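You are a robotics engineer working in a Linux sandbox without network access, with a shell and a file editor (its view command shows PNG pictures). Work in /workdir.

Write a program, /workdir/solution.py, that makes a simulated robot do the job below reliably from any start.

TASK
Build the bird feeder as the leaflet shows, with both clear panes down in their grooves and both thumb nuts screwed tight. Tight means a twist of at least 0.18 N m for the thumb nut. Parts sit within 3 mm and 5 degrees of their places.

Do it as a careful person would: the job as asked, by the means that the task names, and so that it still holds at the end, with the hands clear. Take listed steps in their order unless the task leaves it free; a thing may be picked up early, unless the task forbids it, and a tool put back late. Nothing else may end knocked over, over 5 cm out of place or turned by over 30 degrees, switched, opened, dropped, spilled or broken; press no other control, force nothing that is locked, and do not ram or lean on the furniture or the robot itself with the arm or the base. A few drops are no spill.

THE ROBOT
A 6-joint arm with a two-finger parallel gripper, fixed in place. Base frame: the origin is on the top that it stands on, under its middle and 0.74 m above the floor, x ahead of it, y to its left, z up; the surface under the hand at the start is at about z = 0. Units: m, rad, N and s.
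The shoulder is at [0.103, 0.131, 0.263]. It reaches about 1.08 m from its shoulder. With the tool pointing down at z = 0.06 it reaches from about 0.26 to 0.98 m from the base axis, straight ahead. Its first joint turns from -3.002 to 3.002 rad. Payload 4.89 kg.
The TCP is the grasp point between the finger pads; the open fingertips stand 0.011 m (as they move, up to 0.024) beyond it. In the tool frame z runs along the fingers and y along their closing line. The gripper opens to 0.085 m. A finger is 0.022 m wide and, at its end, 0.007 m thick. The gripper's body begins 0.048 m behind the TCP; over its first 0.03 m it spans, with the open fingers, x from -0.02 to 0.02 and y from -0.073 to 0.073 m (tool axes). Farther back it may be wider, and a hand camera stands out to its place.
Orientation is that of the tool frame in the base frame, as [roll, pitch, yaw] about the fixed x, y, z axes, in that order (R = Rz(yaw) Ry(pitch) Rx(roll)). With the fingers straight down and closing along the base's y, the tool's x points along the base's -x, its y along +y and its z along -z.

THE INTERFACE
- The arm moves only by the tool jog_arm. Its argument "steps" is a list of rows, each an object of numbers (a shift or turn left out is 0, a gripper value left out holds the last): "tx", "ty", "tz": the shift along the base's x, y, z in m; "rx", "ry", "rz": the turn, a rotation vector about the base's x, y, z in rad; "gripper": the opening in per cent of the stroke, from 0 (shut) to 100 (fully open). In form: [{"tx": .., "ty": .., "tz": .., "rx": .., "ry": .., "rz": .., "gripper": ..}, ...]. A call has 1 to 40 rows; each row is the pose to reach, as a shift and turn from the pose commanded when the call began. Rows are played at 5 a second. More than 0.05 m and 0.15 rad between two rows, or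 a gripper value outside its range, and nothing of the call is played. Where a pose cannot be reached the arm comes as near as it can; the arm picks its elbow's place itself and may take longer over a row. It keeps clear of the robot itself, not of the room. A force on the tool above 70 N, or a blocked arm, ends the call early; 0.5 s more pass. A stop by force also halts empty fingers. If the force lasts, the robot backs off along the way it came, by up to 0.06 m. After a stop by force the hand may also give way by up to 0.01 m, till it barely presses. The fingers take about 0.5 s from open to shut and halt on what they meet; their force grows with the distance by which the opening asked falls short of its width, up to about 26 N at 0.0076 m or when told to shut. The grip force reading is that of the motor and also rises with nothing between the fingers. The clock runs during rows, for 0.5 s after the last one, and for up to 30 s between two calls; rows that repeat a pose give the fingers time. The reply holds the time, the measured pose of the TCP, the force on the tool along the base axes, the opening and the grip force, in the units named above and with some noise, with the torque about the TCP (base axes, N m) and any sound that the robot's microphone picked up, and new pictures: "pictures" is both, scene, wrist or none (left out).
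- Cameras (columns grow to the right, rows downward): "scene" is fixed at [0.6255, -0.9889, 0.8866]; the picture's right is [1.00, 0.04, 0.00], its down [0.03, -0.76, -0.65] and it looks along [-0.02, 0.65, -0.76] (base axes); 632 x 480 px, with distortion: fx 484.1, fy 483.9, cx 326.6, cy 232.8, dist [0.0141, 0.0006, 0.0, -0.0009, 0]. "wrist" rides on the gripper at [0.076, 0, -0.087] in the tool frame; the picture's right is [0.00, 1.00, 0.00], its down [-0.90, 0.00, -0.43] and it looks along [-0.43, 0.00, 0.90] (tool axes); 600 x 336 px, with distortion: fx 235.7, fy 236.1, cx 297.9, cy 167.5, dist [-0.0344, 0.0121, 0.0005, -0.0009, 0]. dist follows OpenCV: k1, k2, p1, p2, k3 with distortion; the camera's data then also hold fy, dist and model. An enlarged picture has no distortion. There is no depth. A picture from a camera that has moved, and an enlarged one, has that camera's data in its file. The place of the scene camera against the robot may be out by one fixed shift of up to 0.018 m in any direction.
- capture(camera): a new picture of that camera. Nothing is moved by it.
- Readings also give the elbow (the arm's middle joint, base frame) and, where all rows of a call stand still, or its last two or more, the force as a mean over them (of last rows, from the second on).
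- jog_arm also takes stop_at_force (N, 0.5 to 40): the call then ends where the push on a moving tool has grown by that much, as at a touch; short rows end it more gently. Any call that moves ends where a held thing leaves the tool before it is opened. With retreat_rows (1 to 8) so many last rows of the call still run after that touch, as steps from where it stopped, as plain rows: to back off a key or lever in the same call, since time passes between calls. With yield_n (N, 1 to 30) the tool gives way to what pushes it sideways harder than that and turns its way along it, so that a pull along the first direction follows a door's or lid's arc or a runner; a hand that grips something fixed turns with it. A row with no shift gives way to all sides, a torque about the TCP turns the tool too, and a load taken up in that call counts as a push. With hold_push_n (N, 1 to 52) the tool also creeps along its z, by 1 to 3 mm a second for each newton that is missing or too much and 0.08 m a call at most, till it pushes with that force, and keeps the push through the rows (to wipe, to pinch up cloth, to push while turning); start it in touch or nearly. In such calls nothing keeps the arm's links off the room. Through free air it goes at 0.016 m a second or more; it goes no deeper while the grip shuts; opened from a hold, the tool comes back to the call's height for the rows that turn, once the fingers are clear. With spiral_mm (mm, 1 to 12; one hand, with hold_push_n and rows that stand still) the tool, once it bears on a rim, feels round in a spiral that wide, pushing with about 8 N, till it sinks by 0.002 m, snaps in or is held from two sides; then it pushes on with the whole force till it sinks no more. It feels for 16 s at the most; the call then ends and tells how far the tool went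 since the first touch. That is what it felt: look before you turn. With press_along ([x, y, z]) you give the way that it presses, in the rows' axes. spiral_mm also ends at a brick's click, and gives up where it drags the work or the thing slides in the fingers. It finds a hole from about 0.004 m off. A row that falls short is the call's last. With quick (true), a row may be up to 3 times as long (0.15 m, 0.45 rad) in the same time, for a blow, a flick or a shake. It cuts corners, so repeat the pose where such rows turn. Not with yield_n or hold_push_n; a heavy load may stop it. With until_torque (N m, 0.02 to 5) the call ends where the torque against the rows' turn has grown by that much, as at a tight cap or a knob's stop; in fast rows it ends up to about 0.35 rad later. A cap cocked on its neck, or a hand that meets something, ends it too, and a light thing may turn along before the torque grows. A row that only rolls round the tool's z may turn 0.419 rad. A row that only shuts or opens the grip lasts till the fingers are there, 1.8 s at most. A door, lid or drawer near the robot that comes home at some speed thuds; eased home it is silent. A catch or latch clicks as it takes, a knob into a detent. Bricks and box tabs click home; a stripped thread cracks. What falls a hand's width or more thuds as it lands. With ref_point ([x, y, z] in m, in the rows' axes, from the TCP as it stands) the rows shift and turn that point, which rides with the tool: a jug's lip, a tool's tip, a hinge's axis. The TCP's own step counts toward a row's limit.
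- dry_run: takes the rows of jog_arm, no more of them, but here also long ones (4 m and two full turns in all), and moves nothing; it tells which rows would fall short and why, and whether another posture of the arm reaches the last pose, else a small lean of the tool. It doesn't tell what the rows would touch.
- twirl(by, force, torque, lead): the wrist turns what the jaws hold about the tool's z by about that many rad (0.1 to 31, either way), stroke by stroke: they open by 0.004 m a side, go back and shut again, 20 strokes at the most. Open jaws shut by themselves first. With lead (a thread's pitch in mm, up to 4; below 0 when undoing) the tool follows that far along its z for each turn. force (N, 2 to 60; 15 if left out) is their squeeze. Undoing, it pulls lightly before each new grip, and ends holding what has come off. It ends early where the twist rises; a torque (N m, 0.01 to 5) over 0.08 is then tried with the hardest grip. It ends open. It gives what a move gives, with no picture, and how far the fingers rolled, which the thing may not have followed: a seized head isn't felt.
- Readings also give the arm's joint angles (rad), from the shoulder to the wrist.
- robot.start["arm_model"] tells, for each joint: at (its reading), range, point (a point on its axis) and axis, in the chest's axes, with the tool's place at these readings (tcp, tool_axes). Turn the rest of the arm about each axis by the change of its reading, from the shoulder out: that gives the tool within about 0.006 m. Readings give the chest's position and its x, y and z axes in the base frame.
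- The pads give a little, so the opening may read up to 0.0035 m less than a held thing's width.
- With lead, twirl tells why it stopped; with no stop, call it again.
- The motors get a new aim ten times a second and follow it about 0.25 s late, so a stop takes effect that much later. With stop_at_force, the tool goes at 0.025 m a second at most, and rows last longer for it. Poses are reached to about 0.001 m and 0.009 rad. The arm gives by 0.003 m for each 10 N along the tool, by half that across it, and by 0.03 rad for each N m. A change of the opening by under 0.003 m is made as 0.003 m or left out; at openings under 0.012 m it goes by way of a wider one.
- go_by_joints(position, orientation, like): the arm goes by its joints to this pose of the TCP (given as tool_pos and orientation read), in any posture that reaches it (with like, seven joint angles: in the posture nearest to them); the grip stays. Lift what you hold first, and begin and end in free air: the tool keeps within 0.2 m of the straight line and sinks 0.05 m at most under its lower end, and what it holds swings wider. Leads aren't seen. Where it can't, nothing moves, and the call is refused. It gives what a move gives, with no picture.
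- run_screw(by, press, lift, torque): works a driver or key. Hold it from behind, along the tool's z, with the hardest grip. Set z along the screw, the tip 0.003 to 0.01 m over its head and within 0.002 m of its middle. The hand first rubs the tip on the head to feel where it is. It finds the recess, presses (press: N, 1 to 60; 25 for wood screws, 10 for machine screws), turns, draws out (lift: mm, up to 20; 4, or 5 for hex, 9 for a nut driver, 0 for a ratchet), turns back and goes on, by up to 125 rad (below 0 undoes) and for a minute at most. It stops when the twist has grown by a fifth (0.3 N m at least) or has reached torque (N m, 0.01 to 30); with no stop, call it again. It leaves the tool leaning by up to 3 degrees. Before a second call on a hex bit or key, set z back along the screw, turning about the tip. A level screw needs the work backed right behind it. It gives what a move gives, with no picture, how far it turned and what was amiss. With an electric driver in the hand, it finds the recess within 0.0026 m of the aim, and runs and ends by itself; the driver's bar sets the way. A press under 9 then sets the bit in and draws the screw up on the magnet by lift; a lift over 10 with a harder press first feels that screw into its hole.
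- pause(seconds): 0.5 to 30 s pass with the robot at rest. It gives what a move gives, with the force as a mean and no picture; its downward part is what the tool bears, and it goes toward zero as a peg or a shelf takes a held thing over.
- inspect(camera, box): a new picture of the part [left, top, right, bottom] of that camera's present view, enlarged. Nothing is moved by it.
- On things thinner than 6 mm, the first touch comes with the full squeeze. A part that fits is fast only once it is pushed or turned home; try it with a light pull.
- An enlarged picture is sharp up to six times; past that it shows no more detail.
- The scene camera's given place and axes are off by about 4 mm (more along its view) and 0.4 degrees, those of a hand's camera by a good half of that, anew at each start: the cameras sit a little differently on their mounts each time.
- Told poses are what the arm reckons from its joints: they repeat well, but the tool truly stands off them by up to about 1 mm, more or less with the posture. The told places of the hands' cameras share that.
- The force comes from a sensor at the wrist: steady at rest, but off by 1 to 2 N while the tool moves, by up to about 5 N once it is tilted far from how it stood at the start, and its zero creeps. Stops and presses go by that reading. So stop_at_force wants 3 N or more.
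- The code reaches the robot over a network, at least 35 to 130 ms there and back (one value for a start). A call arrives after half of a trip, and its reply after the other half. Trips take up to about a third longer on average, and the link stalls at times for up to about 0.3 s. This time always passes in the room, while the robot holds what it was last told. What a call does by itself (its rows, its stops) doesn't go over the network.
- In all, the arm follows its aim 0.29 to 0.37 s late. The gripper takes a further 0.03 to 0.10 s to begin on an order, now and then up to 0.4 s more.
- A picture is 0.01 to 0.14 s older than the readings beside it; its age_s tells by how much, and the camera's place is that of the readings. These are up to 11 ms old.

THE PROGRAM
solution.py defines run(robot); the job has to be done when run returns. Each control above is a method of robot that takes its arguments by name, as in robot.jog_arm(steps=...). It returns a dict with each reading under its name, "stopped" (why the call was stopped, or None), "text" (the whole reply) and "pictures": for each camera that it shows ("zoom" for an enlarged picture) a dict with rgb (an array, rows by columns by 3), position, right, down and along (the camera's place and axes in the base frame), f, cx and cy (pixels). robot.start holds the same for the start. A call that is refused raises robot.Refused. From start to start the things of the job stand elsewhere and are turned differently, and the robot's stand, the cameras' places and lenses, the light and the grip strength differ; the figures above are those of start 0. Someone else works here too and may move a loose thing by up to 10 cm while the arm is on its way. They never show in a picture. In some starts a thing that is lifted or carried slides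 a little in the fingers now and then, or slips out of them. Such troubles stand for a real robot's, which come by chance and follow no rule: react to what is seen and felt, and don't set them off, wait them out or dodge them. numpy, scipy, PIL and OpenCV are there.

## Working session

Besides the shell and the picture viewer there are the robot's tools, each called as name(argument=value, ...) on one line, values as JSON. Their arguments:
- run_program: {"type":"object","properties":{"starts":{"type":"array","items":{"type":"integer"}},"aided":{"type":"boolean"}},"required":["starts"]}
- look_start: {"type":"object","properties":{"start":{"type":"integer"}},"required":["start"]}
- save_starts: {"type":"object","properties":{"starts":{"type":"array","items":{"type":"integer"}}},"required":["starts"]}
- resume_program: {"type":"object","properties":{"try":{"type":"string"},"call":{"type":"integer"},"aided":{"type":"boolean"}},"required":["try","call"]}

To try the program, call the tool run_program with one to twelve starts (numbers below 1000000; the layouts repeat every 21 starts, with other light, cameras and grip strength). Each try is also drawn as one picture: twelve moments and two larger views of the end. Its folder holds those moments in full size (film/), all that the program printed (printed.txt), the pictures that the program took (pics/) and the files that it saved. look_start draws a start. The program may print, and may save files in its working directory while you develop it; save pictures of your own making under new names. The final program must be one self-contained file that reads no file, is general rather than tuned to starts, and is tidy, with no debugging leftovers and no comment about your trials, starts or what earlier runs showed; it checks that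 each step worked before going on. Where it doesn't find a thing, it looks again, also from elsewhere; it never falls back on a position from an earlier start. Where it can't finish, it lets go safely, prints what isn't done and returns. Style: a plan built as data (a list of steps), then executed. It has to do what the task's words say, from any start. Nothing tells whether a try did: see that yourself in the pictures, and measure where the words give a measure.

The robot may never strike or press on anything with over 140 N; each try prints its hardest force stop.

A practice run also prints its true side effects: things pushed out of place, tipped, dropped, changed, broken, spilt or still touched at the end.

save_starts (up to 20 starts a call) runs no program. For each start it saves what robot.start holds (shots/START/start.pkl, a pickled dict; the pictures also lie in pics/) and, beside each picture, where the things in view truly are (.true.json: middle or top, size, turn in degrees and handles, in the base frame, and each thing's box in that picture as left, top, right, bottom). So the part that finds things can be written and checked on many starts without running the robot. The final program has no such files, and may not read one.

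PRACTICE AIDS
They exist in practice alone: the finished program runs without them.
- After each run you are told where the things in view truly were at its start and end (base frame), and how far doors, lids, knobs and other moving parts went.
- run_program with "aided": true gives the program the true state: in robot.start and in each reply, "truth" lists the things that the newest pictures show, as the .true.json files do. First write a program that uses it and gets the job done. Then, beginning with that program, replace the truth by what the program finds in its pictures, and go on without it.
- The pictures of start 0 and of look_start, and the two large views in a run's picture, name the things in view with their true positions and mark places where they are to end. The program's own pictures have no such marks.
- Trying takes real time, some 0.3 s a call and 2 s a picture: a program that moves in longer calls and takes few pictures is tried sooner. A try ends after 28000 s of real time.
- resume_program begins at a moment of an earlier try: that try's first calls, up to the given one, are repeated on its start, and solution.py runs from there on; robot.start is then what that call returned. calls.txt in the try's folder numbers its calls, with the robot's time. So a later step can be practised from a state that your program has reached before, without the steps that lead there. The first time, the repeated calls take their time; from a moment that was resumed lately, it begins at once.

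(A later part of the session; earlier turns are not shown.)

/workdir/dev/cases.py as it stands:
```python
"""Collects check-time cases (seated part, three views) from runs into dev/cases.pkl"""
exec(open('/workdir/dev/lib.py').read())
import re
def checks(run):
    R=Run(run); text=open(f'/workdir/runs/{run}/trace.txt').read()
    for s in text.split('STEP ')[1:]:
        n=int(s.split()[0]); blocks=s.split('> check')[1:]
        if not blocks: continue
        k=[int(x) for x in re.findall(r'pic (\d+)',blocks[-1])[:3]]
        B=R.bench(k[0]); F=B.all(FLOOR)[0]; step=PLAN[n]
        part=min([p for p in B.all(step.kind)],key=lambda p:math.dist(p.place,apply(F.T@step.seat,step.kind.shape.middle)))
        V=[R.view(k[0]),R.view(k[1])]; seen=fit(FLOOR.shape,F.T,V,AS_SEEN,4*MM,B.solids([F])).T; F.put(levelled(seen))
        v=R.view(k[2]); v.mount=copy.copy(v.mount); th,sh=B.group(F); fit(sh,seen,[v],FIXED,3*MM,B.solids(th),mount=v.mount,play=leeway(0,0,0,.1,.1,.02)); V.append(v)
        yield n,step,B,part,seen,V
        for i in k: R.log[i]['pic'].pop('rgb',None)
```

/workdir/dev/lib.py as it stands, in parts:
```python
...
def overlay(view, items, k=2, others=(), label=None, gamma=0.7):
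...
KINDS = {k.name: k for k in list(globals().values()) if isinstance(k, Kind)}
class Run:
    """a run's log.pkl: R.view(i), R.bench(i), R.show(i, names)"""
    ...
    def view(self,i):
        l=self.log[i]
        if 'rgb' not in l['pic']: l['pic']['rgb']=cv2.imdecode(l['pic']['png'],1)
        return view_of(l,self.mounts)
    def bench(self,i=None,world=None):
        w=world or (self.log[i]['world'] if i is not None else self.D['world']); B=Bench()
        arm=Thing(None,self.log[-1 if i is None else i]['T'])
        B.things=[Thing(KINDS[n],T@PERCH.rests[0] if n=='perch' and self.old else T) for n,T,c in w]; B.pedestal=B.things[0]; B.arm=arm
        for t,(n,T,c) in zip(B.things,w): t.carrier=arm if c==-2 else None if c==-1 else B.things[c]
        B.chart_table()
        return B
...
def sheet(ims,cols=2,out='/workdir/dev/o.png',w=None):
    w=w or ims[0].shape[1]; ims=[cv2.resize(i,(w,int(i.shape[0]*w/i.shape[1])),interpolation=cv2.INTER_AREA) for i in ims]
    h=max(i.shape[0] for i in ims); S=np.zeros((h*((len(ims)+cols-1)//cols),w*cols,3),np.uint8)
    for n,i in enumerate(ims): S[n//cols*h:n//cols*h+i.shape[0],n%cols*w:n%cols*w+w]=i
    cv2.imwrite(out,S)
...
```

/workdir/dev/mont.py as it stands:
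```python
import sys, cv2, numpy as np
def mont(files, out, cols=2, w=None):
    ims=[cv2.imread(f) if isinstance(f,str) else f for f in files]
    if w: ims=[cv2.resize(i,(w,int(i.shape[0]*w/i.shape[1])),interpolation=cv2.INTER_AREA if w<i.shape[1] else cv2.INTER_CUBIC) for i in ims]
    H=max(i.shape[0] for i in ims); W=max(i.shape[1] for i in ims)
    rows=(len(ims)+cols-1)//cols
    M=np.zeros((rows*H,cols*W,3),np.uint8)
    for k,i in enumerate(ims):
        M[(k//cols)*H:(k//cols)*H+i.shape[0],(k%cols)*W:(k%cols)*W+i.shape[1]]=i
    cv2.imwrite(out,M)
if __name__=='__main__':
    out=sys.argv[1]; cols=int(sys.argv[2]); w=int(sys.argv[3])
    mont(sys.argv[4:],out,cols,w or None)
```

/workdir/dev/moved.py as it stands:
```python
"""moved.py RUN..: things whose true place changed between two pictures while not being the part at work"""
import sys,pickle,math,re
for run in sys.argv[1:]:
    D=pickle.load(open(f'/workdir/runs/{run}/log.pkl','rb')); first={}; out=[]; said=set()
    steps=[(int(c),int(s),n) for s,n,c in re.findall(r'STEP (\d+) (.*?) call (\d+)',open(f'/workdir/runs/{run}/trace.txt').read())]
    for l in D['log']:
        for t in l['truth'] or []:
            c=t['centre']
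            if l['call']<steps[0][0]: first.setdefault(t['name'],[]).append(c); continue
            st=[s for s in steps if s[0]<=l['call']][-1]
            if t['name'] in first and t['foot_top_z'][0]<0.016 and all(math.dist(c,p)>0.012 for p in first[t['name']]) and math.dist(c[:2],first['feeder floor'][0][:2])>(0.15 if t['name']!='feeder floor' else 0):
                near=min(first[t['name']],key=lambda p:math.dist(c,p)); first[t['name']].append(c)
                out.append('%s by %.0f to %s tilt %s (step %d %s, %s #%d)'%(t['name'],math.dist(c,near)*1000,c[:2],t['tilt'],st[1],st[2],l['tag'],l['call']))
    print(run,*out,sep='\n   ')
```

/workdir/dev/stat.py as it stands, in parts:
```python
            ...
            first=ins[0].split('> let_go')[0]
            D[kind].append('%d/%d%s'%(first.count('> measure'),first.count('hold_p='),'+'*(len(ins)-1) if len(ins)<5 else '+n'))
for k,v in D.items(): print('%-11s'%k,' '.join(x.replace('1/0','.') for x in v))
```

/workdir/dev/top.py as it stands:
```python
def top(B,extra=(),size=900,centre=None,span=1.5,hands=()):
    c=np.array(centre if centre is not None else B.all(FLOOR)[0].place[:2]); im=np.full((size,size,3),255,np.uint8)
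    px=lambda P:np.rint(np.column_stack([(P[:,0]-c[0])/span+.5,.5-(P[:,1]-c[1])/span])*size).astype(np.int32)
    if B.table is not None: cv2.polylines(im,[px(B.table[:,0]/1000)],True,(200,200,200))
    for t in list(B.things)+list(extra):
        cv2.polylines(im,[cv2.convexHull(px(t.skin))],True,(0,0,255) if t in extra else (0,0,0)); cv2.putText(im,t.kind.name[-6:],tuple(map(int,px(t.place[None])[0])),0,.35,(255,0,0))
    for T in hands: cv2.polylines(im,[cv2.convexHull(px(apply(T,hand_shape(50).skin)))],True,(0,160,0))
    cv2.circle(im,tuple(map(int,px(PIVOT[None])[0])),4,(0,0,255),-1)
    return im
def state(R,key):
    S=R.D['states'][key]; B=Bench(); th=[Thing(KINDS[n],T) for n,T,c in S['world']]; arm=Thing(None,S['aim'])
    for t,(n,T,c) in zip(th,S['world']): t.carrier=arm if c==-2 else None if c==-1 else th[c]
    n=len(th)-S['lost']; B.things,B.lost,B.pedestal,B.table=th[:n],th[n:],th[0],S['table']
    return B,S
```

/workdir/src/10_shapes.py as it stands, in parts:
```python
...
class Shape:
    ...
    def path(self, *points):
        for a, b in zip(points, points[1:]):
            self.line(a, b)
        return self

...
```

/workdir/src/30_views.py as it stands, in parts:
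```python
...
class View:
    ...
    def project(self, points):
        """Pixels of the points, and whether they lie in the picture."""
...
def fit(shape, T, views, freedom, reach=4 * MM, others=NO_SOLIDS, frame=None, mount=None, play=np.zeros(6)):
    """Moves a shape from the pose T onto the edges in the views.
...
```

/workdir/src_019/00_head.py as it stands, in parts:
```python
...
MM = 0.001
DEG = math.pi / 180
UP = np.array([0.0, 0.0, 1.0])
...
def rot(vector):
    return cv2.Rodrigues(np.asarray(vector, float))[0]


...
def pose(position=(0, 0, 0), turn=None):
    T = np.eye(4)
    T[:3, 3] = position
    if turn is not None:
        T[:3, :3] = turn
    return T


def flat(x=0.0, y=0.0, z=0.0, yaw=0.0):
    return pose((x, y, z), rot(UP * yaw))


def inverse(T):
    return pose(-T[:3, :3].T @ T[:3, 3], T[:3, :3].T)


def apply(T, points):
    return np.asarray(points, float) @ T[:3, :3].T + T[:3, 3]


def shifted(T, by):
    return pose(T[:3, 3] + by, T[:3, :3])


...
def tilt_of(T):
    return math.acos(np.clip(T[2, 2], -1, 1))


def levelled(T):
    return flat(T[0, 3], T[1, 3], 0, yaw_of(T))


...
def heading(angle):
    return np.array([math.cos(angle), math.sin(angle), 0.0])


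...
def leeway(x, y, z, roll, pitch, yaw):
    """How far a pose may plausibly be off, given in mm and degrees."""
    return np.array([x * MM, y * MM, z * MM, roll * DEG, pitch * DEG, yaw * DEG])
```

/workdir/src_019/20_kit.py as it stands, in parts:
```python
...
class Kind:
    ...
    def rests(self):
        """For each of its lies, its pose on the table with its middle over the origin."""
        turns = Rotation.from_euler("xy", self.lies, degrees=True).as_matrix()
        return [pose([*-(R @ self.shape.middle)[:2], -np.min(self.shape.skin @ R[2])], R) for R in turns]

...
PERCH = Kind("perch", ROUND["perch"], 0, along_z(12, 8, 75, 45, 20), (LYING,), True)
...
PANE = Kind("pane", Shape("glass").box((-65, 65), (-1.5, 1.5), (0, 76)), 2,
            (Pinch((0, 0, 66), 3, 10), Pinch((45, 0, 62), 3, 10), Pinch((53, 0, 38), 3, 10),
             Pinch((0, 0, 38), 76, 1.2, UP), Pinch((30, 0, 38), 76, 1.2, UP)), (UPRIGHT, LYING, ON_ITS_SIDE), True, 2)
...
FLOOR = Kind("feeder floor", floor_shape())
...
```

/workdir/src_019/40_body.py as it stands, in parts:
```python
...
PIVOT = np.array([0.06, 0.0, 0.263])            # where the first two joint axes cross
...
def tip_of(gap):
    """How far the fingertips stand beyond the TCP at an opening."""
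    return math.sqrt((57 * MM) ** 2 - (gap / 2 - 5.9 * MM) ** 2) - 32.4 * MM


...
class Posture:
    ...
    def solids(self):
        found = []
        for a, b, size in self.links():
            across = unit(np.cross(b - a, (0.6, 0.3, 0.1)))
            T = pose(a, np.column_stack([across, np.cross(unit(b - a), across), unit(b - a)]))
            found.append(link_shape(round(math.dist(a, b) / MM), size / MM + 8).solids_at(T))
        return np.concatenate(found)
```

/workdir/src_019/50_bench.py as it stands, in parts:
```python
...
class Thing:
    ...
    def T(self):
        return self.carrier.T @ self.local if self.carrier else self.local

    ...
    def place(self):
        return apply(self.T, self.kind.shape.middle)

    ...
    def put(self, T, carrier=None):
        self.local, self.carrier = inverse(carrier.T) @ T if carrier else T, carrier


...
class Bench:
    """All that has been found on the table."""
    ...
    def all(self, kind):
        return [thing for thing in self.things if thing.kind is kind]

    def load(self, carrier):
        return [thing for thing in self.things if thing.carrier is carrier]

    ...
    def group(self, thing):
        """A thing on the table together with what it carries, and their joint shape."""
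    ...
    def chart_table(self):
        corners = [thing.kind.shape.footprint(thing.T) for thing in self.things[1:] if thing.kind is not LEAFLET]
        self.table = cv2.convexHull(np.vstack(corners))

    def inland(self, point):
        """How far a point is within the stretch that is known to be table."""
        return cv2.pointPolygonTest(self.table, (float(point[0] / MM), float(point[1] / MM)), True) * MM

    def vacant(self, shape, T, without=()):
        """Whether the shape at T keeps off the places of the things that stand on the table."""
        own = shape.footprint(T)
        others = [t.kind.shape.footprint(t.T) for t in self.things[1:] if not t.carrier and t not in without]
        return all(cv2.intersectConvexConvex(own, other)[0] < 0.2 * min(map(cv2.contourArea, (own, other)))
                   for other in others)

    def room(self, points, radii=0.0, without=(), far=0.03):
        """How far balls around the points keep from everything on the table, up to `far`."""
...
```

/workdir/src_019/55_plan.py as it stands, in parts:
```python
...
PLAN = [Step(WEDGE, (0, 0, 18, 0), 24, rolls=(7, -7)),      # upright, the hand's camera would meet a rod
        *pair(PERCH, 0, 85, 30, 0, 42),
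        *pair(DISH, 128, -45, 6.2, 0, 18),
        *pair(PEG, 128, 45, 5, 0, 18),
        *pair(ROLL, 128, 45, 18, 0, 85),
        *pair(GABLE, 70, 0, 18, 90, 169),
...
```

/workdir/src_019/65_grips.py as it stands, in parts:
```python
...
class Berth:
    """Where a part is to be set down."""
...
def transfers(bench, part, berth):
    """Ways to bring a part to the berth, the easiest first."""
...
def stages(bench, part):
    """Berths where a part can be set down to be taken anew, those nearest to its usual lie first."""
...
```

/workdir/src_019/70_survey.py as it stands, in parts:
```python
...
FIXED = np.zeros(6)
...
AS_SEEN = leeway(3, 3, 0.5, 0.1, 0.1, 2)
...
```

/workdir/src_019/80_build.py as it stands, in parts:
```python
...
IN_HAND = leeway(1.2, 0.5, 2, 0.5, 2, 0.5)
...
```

View /workdir/dev/o.png

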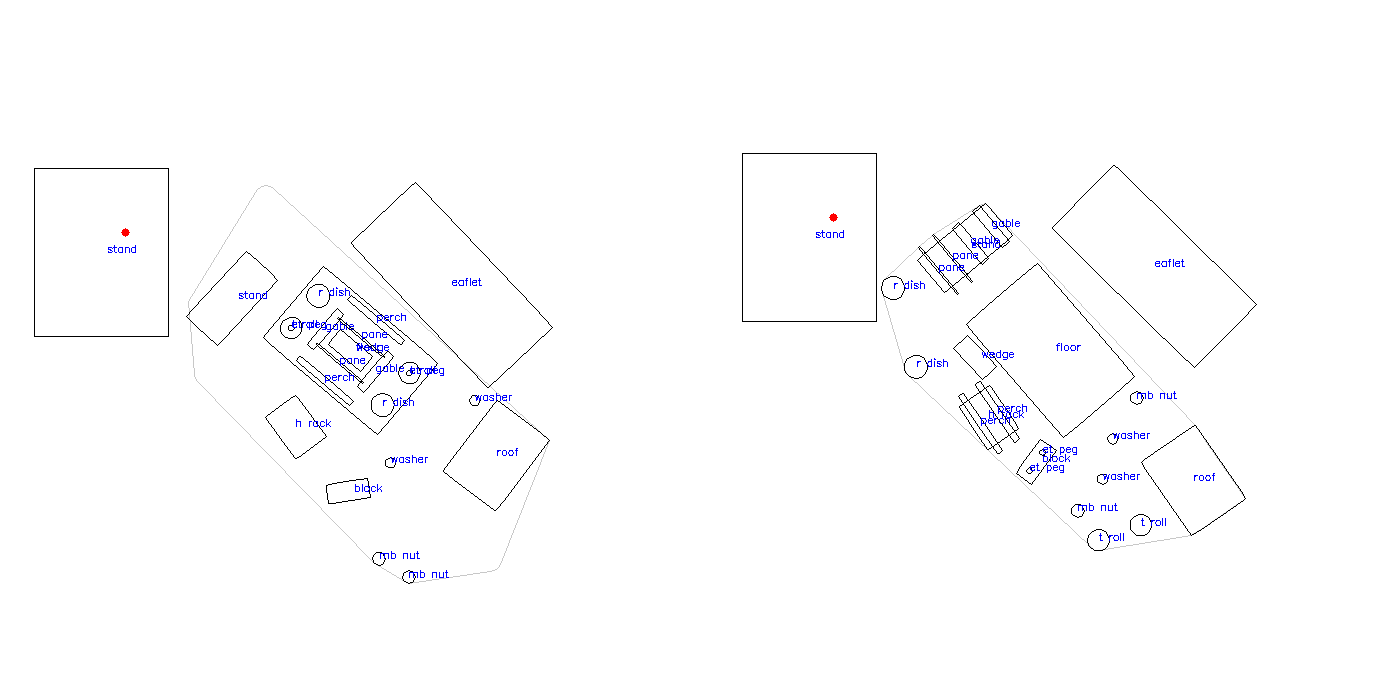

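```bash
cd /workdir; for r in runs/018* runs/019*; do awk -v r=$r '/^STEP/{s=$2" "$3} /sight gone|< found|left the fingers|nowhere/{c[s]++; if(c[s]<=3) print r, s, $0}' $r/trace.txt | cut -c6-150; done; python3 dev/moved.py $(cd runs; ls -d 014* 018*) 2>&1 | head -30
```

```text
018_start12 12 pane  ! advance: the pane left the fingers
018_start12 12 pane  < found [343.7 -67.8   7.1] [-0.85, 0.18, 166.58] gable stand
019_start1 12 pane  < sight gone pane
019_start1 12 pane  < found [ 531.  -288.7   30.4] [-0.11, 0.1, 134.32] 
019_start1 16 thumb  ! advance: the thumb nut left the fingers
019_start1 16 thumb  < found [ 402.  -480.3    0. ] [-0.0, -0.0, -67.4] 
019_start13 0 seed  < sight gone seed wedge
019_start13 0 seed  < found [ 278.2 -341.4    0. ] [0.0, -0.0, -142.39] 
019_start13 11 pane  ! advance: the pane left the fingers
019_start13 11 pane  ! find_part: the pane is nowhere to be seen
019_start13 11 pane  < found [ 262.6 -165.4    5.2] [-3.46, 1.89, -43.15] gable stand
019_start14 1 perch  < found [ 454.3 -244.1   36.6] [36.52, 84.28, -36.67] 
019_start14 2 perch  < found [ 433.7 -471.    37.3] [-99.74, 43.22, 99.52] 
019_start16 2 perch  < found [ 545.4 -442.    37.3] [-100.76, 42.07, 100.52] 
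019_start17 11 pane  < found [264.3 602.8  89.8] [105.96, 43.52, -97.16] 
019_start17 11 pane  < sight gone pane
019_start17 11 pane  < found [264.3 603.   89.9] [106.05, 43.58, -97.02] 
019_start19 11 pane  ! advance: the pane left the fingers
019_start19 11 pane  < found [ 303.9 -182.5    5.9] [1.2, 4.64, 146.1] gable stand
019_start4 0 seed  < sight gone seed wedge
019_start4 0 seed  < found [ 364.5 -299.3    0. ] [0.0, 0.0, 133.63] 
019_start5 0 seed  ! advance: the seed wedge left the fingers
019_start5 0 seed  < found [318.3 355.1   0. ] [-0.0, 0.0, 25.39] 
019_start5 12 pane  ! advance: the pane left the fingers
019_start5 12 pane  < found [136.5 281.3   7.4] [0.19, -0.58, -128.22] gable stand
019_start7 2 perch  < found [ 516.1 -441.8   37.5] [-102.58, 40.01, 102.26] 
014_start1
   feeder floor by 16 to [0.565, -0.251] tilt 0 (step 10 gable, trouble #247)
   feeder floor by 14 to [0.57, -0.265] tilt 0 (step 13 roof, measure #346)
   suet peg by 234 to [0.702, -0.299] tilt 0 (step 13 roof, measure #358)
   feeder floor by 12 to [0.573, -0.277] tilt 0 (step 15 washer, check #426)
   water dish by 469 to [0.66, -0.381] tilt 0 (step 15 washer, check #426)
014_start10
   water dish by 53 to [0.133, -0.2] tilt 0 (step 3 water dish, sight #77)
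014_start11
014_start12
   water dish by 53 to [0.505, -0.26] tilt 0 (step 3 water dish, sight #75)
   feeder floor by 13 to [0.611, 0.01] tilt 0 (step 9 gable, measure #211)
   water dish by 339 to [0.493, 0.081] tilt 0 (step 12 pane, check #342)
014_start2
014_start3
014_start4
   seed wedge by 17 to [0.317, -0.286] tilt 0 (step 0 seed wedge, trouble #28)
   sealing washer by 3161 to [-2.412, -0.927] tilt 0 (step 16 thumb nut, check #326)
014_start5
   seed wedge by 53 to [0.35, 0.346] tilt 0 (step 0 seed wedge, sight #21)
   feeder floor by 26 to [0.285, 0.553] tilt 0 (step 9 gable, measure #209)
   suet peg by 266 to [0.322, 0.683] tilt 0 (step 9 gable, measure #209)
   water dish by 393 to [0.395, 0.631] tilt 0 (step 9 gable, measure #209)
014_start6
   water dish by 74 to [0.194, -0.122] tilt 0 (step 3 water dish, sight #77)
014_start7
   feeder floor by 16 to [0.509, -0.315] tilt 0 (step 12 pane, measure #260)
   suet peg by 316 to [0.386, -0.257] tilt 0 (step 12 pane, measure #260)
   water dish by 196 to [0.449, -0.192] tilt 0 (step 12 pane, measure #260)
   sealing washer by 60 to [0.607, -0.714] tilt 0 (step 15 washer, trouble #379)
```

```bash
cd /workdir; cat dev/t2.py; cat > dev/worlds.py <<'EOF'
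"""collects the benches at the start of every layout into dev/worlds.pkl"""
exec(open('/workdir/dev/lib.py').read())
W={}
for d in sorted(glob.glob('/workdir/runs/01[489]_start*')+glob.glob('/workdir/runs/0[2-9]?_start*')):
    run=os.path.basename(d); s=int(run.split('start')[1])%21
    if s in W and run>'019' or not os.path.exists(d+'/log.pkl'): continue
    R=Run(run)
    if R.old:
        i=[i for i,l in enumerate(R.log) if l['tag']=='sight'][0]; w=R.log[i]['world']
        w=[(n,T@PERCH.rests[0] if n=='perch' else T,c) for n,T,c in w]
    elif 's0' in R.D['states']: w=R.D['states']['s0']['world']
    else: continue
    if len(w)==23: W[s]=w
    print(run,len(w))
pickle.dump(W,open('/workdir/dev/worlds.pkl','wb')); print(sorted(W))
EOF
python3 dev/worlds.py | tail -32 | tr '\n' ';'
```

```text
# offline planner test on the 014 worlds
exec(open('/workdir/dev/lib.py').read())
for s in sys.argv[1:]:
    R=Run(f'014_start{s}'); B=R.bench(world=R.D['states'][0]['world']); F=B.all(FLOOR)[0]; out=[]
    for n,step in enumerate(PLAN):
        part=min([p for p in B.all(step.kind) if p.carrier is not F],key=lambda p:math.dist(p.place,F.place))
        t0=time.time(); t=next(transfers(B,part,Berth(F,step.settings,step.travel)),None); t1=time.time()
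        if t:
            path=next(routes(B,t.take(part),t.hover,t.grip.width,part,inverse(t.grip.tool)),None)
            low=[apply(T@inverse(t.grip.tool),part.kind.shape.skin)[:,2].min()*1000 for T in path] if path else [0]
            pin=inverse(t.grip.tool)@np.r_[np.multiply(t.grip.pinch.point,MM),1]
            out.append('%-6s c%.1f lean %2.0f pin%s x%.0f d%.0f op %.0f/%.0f%s t %.1f+%.1f n%d low %s'%(part.kind.name[-6:],t.cost,180-tilt_of(t.take(part))/DEG,t.grip.pinch.point,pin[0]*1000,(tip_of(t.grip.width)-pin[2])*1000,t.pick.opening*1000,t.put.opening*1000,'' if t.pick.way is UP else ' slant',t1-t0,time.time()-t1,len(low),thinned(low,9).round().astype(int).tolist()))
        else: out.append(part.kind.name+' NONE %.1f'%(t1-t0))
        part.put(F.T@step.seat,F)
    print(s,*out,sep='\n')
014_start1 24;014_start10 24;014_start11 24;014_start12 24;014_start2 24;014_start3 24;014_start4 24;014_start5 24;014_start6 24;014_start7 24;014_start8 24;014_start9 24;018_start12 24;018_start3 24;019_start1 24;019_start13 24;019_start14 24;019_start15 24;019_start16 24;019_start17 24;019_start19 24;019_start4 24;019_start5 24;019_start7 24;[];
```

```bash
cd /workdir; sed -i 's/len(w)==23/len(w)==24/' dev/worlds.py; python3 dev/worlds.py | tail -1; cat >> dev/top.py <<'EOF'
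def world_bench(s):
    w=pickle.load(open('/workdir/dev/worlds.pkl','rb'))[s]; B=Bench(); th=[Thing(KINDS[n],T) for n,T,c in w]
    for t,(n,T,c) in zip(th,w): t.carrier=None if c<0 else th[c]
    B.things,B.pedestal=th,th[0]; B.chart_table(); return B
def scatter(B,thing,rng,clear=10*MM):
    things,shape=B.group(thing); T0=thing.T
    for _ in range(200):
        T=shifted(T0,heading(rng.uniform(0,7))*rng.uniform(.05,.1))@flat(yaw=rng.uniform(-.2,.2))
        if B.room(apply(T,shape.skin),0.0,things)>clear and B.inland(T[:3,3])>-.04 and B.vacant(shape,T,things): thing.put(T); return True
    return False
EOF
cat > dev/t9.py <<'EOF'
"""Monte Carlo: moved things, is there a transfer?"""
exec(open('/workdir/dev/lib.py').read())
import collections
rng=np.random.default_rng(int(sys.argv[1])); N=int(sys.argv[2]); C=collections.defaultdict(lambda:[0,0,0]); bad=[]
for s in sys.argv[3:]:
    B=world_bench(int(s)); F=B.all(FLOOR)[0]
    for n,step in enumerate(PLAN):
        part=min([p for p in B.all(step.kind) if p.carrier is not F],key=lambda p:math.dist(p.place,F.place))
        thing=part.carrier or part; T0=thing.T
        for k in range(N+1):
            if k and not scatter(B,thing,rng): continue
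            t=next(transfers(B,part,Berth(F,step.settings,step.travel)),None)
            u=t or next((t for b in stages(B,part) for t in transfers(B,part,b)),None)
            c=C[step.kind.name]; c[0]+=1; c[1]+=not t; c[2]+=not u
            if not u: bad.append((int(s),n,thing.T)); print(s,n,step.kind.name,'moved' if k else 'ORIGINAL','r=%.3f'%math.hypot(*(part.place-PIVOT)[:2]),part.place[:2],'room %.0f'%(1000*B.room(part.skin,0.0,B.group(thing)[0],.08)),flush=True)
            thing.put(T0)
        part.put(F.T@step.seat,F)
print(dict(C)); pickle.dump(bad,open(f'/workdir/dev/bad{sys.argv[1]}.pkl','wb'))
EOF
(timeout 560 python3 dev/t9.py 1 3 1 2 3 4 5 6 7 8 9 > /tmp/a.txt 2>&1 &) ; time timeout 560 python3 dev/t9.py 2 3 10 11 12 13 14 15 16 17 19 > /tmp/b.txt 2>&1; cat /tmp/a.txt /tmp/b.txt
```

```text
[1, 2, 3, 4, 5, 6, 7, 8, 9, 10, 11, 12, 13, 14, 15, 16, 17, 19]
2 4 water dish moved r=0.175 [ 0.19 -0.12] room 24
2 4 water dish moved r=0.178 [ 0.19 -0.12] room 22
4 4 water dish moved r=0.149 [ 0.19 -0.08] room 23
10 3 water dish moved r=0.196 [ 0.2  -0.13] room 12
12 4 water dish moved r=0.107 [ 0.17 -0.02] room 16
12 8 suet roll moved r=1.087 [ 1.13 -0.19] room 80
12 8 suet roll moved r=1.084 [ 1.13 -0.15] room 74
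12 13 roof moved r=0.955 [1.01 0.11] room 80
12 13 roof moved r=1.003 [ 1.06 -0.02] room 80
13 8 suet roll moved r=1.083 [ 0.91 -0.68] room 67
13 13 roof ORIGINAL r=0.928 [ 0.86 -0.48] room 27
13 13 roof moved r=1.002 [ 0.92 -0.51] room 80
13 13 roof moved r=0.918 [ 0.82 -0.52] room 31
13 13 roof moved r=0.961 [ 0.91 -0.45] room 54
14 13 roof moved r=0.944 [ 0.77 -0.62] room 33
19 8 suet roll moved r=1.081 [ 0.84 -0.75] room 47
19 8 suet roll moved r=1.080 [ 0.87 -0.71] room 34
{'seed wedge': [36, 1, 0], 'perch': [72, 0, 0], 'water dish': [72, 2, 2], 'suet peg': [72, 0, 0], 'suet roll': [72, 5, 5], 'gable': [72, 0, 0], 'pane': [72, 1, 0], 'roof': [36, 7, 7], 'washer': [72, 0, 0], 'thumb nut': [72, 0, 0]}
real	1m27.150s
user	1m26.374s
sys	0m0.479s
```

```bash
cd /workdir; cat >> dev/cases.py <<'EOF'
def measures(run,kinds=None,steps=None):
    R=Run(run); text=open(f'/workdir/runs/{run}/trace.txt').read()
    for s in text.split('STEP ')[1:]:
        n=int(s.split()[0])
        if kinds and PLAN[n].kind not in kinds or steps and n not in steps: continue
        for j,block in enumerate(s.split('> measure')[1:]):
            k=[int(x) for x in re.findall(r'pic (\d+)',block)[:3]]
            B=R.bench(k[0]); F=B.all(FLOOR)[0]; part=B.load(B.arm)[0]; H=R.log[k[0]]['T']; B.arm.local=H
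            V=[R.view(k[0]),R.view(k[1])]; seen=fit(FLOOR.shape,F.T,V,AS_SEEN,4*MM,B.solids([F])).T; F.put(levelled(seen))
            v=R.view(k[2])
            if R.log[k[2]]['cam']=='scene' and R.log[k[2]]['zoom']:
                v.mount=copy.copy(v.mount); th,sh=B.group(F); fit(sh,seen,[v],FIXED,3*MM,B.solids(th),mount=v.mount,play=leeway(0,0,0,.1,.1,.02)); V.append(v)
            yield n,j,PLAN[n],B,part,H,V,R.log[k[0]],seen
            for i in k: R.log[i]['pic'].pop('rgb',None)
EOF
cat > dev/t10.py <<'EOF'
exec(open('/workdir/dev/cases.py').read())
for n,j,step,B,part,H,V,l,seen in measures('019_start17',steps=[11]):
    if j>4: break
    pinch=pose(apply(H,(0,0,tip_of(.003)-.01)),H[:3,:3]); local=inverse(pinch)@part.T; out=[]; t0=time.time()
    for pitch in (0,7,-7,15,-15,25,-25,35,-35,45,-45,55,-55,65,-65,75,-75):
      for slide in (0,6):
        T=shifted(pinch@pose(turn=rot((0,pitch*DEG,0)))@local,-UP*slide*MM); f=fit(PANE.shape,T,V,IN_HAND,3.5*MM,B.solids([part]),pinch)
        out.append((round(f.match,2),pitch,slide,round(tilt_of(f.T)/DEG,1),[round(fit(PANE.shape,f.T,[v],FIXED,1*MM,B.solids([part])).match,2) for v in V] if f.match>.6 else ''))
    print(j,'%.1fs'%(time.time()-t0),out[0],'best',sorted(out)[::-1][:3])
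EOF
python3 dev/t10.py
cat > dev/t11.py <<'EOF'
"""in-hand fit against the truth (aided runs) and the prior"""
exec(open('/workdir/dev/cases.py').read())
for run in sys.argv[1:]:
  for n,j,step,B,part,H,V,l,seen in measures(run,kinds=[PERCH]):
    if j>1: continue
    pinch=pose(apply(H,(0,0,tip_of(.012)-.008)),H[:3,:3]); f=fit(PERCH.shape,part.T,V,IN_HAND,3.5*MM,B.solids([part]),pinch)
    d=(apply(f.T,PERCH.shape.middle)-part.place)@H[:3,:3]*1000
    tr=''
    if l['truth']:
        th=l['truth'] if isinstance(l['truth'],list) else l['truth']['things']; fl=[t for t in th if 'floor' in t['name']][0]
        c=min([np.array(t['centre']) for t in th if 'perch' in t['name']],key=lambda c:math.dist(c,part.place)); tr='truth-est',(c-np.array([*fl['centre'][:2],0])-apply(f.T,PERCH.shape.middle)+seen[:3,3])@H[:3,:3]*1000
    print(run,n,j,'m %.2f'%f.match,'moved(tool)',d,'pitch %.1f'%(90-tilt_of(f.T)/DEG),'mid in tool',apply(inverse(H)@f.T,PERCH.shape.middle)*1000,*tr)
EOF
python3 dev/t11.py 018_start3 018_start12 019_start{1,5,13,15}
```

```text
0 1.7s (0.91, 0, 0, 0.4, [1.0, 1.0, 0.82]) best [(0.91, 0, 0, 0.4, [1.0, 1.0, 0.82]), (0.75, 0, 6, 0.5, [0.99, 1.0, 0.52]), (0.72, 7, 6, 3.7, [0.99, 0.98, 0.48])]
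1 1.5s (0.79, 0, 0, 0.2, [0.93, 0.94, 0.64]) best [(0.8, 7, 6, 3.0, [0.98, 0.98, 0.6]), (0.8, 0, 6, 0.4, [0.93, 0.94, 0.67]), (0.79, 7, 0, 3.3, [0.97, 0.98, 0.57])]
2 1.9s (0.62, 0, 0, 2.6, [0.76, 0.77, 0.44]) best [(0.82, 7, 6, 5.0, [0.8, 0.78, 0.86]), (0.82, 7, 0, 5.0, [0.8, 0.79, 0.87]), (0.66, 0, 6, 3.6, [0.75, 0.76, 0.53])]
3 1.9s (0.67, 0, 0, 3.6, [0.72, 0.84, 0.34]) best [(0.84, 55, 0, 57.8, [0.88, 0.99, 0.34]), (0.83, 65, 6, 67.6, [0.95, 1.0, 0.25]), (0.82, 75, 0, 74.6, [0.98, 0.98, 0.29])]
4 1.9s (0.67, 0, 0, 3.7, [0.71, 0.77, 0.46]) best [(0.84, 75, 6, 76.3, [1.0, 1.0, 0.28]), (0.84, 55, 0, 58.0, [0.91, 0.99, 0.35]), (0.83, 65, 0, 66.8, [0.94, 1.0, 0.32])]
018_start3 1 0 m 0.93 moved(tool) [ 0.2  -0.13  0.5 ] pitch -0.1 mid in tool [-0.26 -0.13 17.54] truth-est [-1.42  0.78 -0.5 ]
018_start3 1 1 m 0.94 moved(tool) [-0.08  0.14 -0.81] pitch -3.8 mid in tool [-0.18 -0.13 15.74] truth-est [-1.27 -0.23  0.59]
018_start3 2 0 m 0.93 moved(tool) [ 0.3  -0.18  0.56] pitch -0.2 mid in tool [-0.02 -0.18 15.92] truth-est [-0.99  0.81 -1.19]
018_start3 2 1 m 0.91 moved(tool) [-0.17  0.29 -0.67] pitch -3.2 mid in tool [ 0.05 -0.13 13.69] truth-est [-1.28  0.12  1.13]
018_start12 1 0 m 0.93 moved(tool) [-0.02 -0.1   2.9 ] pitch 0.0 mid in tool [-0.08 -0.1  19.42] truth-est [-0.54 -0.54 -0.46]
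018_start12 1 1 m 0.95 moved(tool) [-0.17  0.32 -0.48] pitch -4.4 mid in tool [-0.03 -0.04 18.59] truth-est [-0.49  0.49 -0.11]
018_start12 2 0 m 0.90 moved(tool) [ 0.33 -0.09  0.82] pitch 0.5 mid in tool [ 1.05 -0.09 16.61] truth-est [-0.72  0.27 -1.21]
018_start12 2 1 m 0.93 moved(tool) [ 0.03  0.17 -0.15] pitch -2.4 mid in tool [ 1.2  -0.06 17.12] truth-est [-0.41  0.56 -1.93]
019_start1 1 0 m 0.94 moved(tool) [ 0.05  0.03 -0.22] pitch 0.0 mid in tool [ 0.14  0.03 16.42]
019_start1 1 1 m 0.92 moved(tool) [-0.25  0.32 -0.75] pitch -3.5 mid in tool [ 0.05  0.09 14.69]
019_start1 2 0 m 0.93 moved(tool) [ 0.25  0.09 -0.07] pitch 0.4 mid in tool [-0.05  0.09 16.28]
019_start1 2 1 m 0.94 moved(tool) [-0.03  0.15 -0.72] pitch -3.1 mid in tool [ 0.12  0.1  14.73]
019_start5 1 0 m 0.90 moved(tool) [0.49 0.12 0.25] pitch 0.8 mid in tool [ 0.13  0.12 16.28]
019_start5 1 1 m 0.98 moved(tool) [-0.09  0.45 -0.18] pitch -3.6 mid in tool [ 0.07  0.08 15.43]
019_start5 2 0 m 0.89 moved(tool) [ 0.41  0.04 -0.44] pitch 0.4 mid in tool [ 0.51  0.04 14.8 ]
019_start5 2 1 m 0.96 moved(tool) [-0.18  0.24  0.26] pitch -4.2 mid in tool [ 0.56  0.11 14.54]
019_start13 1 0 m 0.95 moved(tool) [0.12 0.08 1.49] pitch 0.2 mid in tool [ 0.5   0.08 18.24]
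019_start13 1 1 m 0.86 moved(tool) [-0.17  0.03 -1.36] pitch -3.6 mid in tool [ 0.57  0.08 16.72]
019_start13 2 0 m 0.86 moved(tool) [ 0.15  0.05 -0.49] pitch 0.1 mid in tool [-0.1   0.05 16.18]
019_start15 1 0 m 0.93 moved(tool) [ 0.27 -0.07  0.51] pitch -0.1 mid in tool [ 0.7  -0.07 16.91]
019_start15 1 1 m 0.90 moved(tool) [ 0.06  0.26 -1.14] pitch -1.5 mid in tool [ 0.87 -0.02 14.74]
019_start15 2 0 m 0.94 moved(tool) [ 0.07 -0.02 -0.34] pitch -0.0 mid in tool [-0.48 -0.02 15.89]
019_start15 2 1 m 0.94 moved(tool) [-0.27  0.14 -0.15] pitch -3.5 mid in tool [-0.48 -0.02 14.68]
```

```bash
cd /workdir; cat > dev/t12.py <<'EOF'
exec(open('/workdir/dev/cases.py').read())
ims=[]
for run in ('018_start3','019_start15'):
  for n,j,step,B,part,H,V,l,seen in measures(run,steps=[1]):
    if j: break
    pinch=pose(apply(H,(0,0,tip_of(.012)-.008)),H[:3,:3]); f=fit(PERCH.shape,part.T,V,IN_HAND,3.5*MM,B.solids([part]),pinch)
    ends=apply(f.T,[(0,0,0),(0,0,.15)]); e=ends[np.argmax((ends-H[:3,3])@H[:3,0])]
    for v,p in ((V[1],e),(V[2],ends[0]),(V[2],ends[1])):
        u=v.project(p[None])[0][0].astype(int); k=6; a=overlay(v,[(PERCH.shape,f.T)],k); r=36
        a=cv2.copyMakeBorder(a,r*k,r*k,r*k,r*k,0); ims.append(a[u[1]*k:(u[1]+2*r)*k,u[0]*k:(u[0]+2*r)*k])
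sheet(ims,3)
EOF
python3 dev/t12.py; python3 -c "
import json,glob
d=json.load(open(sorted(glob.glob('/workdir/shots/3/pics/*scene*.true.json')+glob.glob('/workdir/start0/pics/*true.json'))[0]))
for t in (d if isinstance(d,list) else d['things']): print(t['name'],t.get('centre'),t.get('size'))"
```

```text
feeder floor [0.565, -0.273, 0.085] [0.32, 0.2, 0.169]
gable [0.385, -0.077, 0.061] [0.018, 0.1, 0.11]
hopper pane [0.314, -0.13, 0.044] [0.13, 0.003, 0.076]
perch [0.405, -0.459, 0.02] [0.15, 0.012, 0.012]
suet peg [0.482, -0.547, 0.045] [0.012, 0.012, 0.08]
suet roll [0.848, -0.667, 0.023] [0.046, 0.046, 0.045]
water dish [0.269, -0.199, 0.017] [0.05, 0.05, 0.034]
sealing washer [0.772, -0.595, 0.005] [0.022, 0.022, 0.009]
gable [0.431, -0.043, 0.061] [0.018, 0.1, 0.11]
hopper pane [0.346, -0.106, 0.044] [0.13, 0.003, 0.076]
perch [0.431, -0.423, 0.02] [0.15, 0.012, 0.012]
suet peg [0.518, -0.515, 0.045] [0.012, 0.012, 0.08]
suet roll [0.72, -0.704, 0.023] [0.046, 0.046, 0.045]
water dish [0.294, 0.005, 0.017] [0.05, 0.05, 0.034]
sealing washer [0.593, -0.535, 0.005] [0.022, 0.022, 0.009]
seed wedge [0.328, -0.278, 0.013] [0.09, 0.04, 0.026]
```

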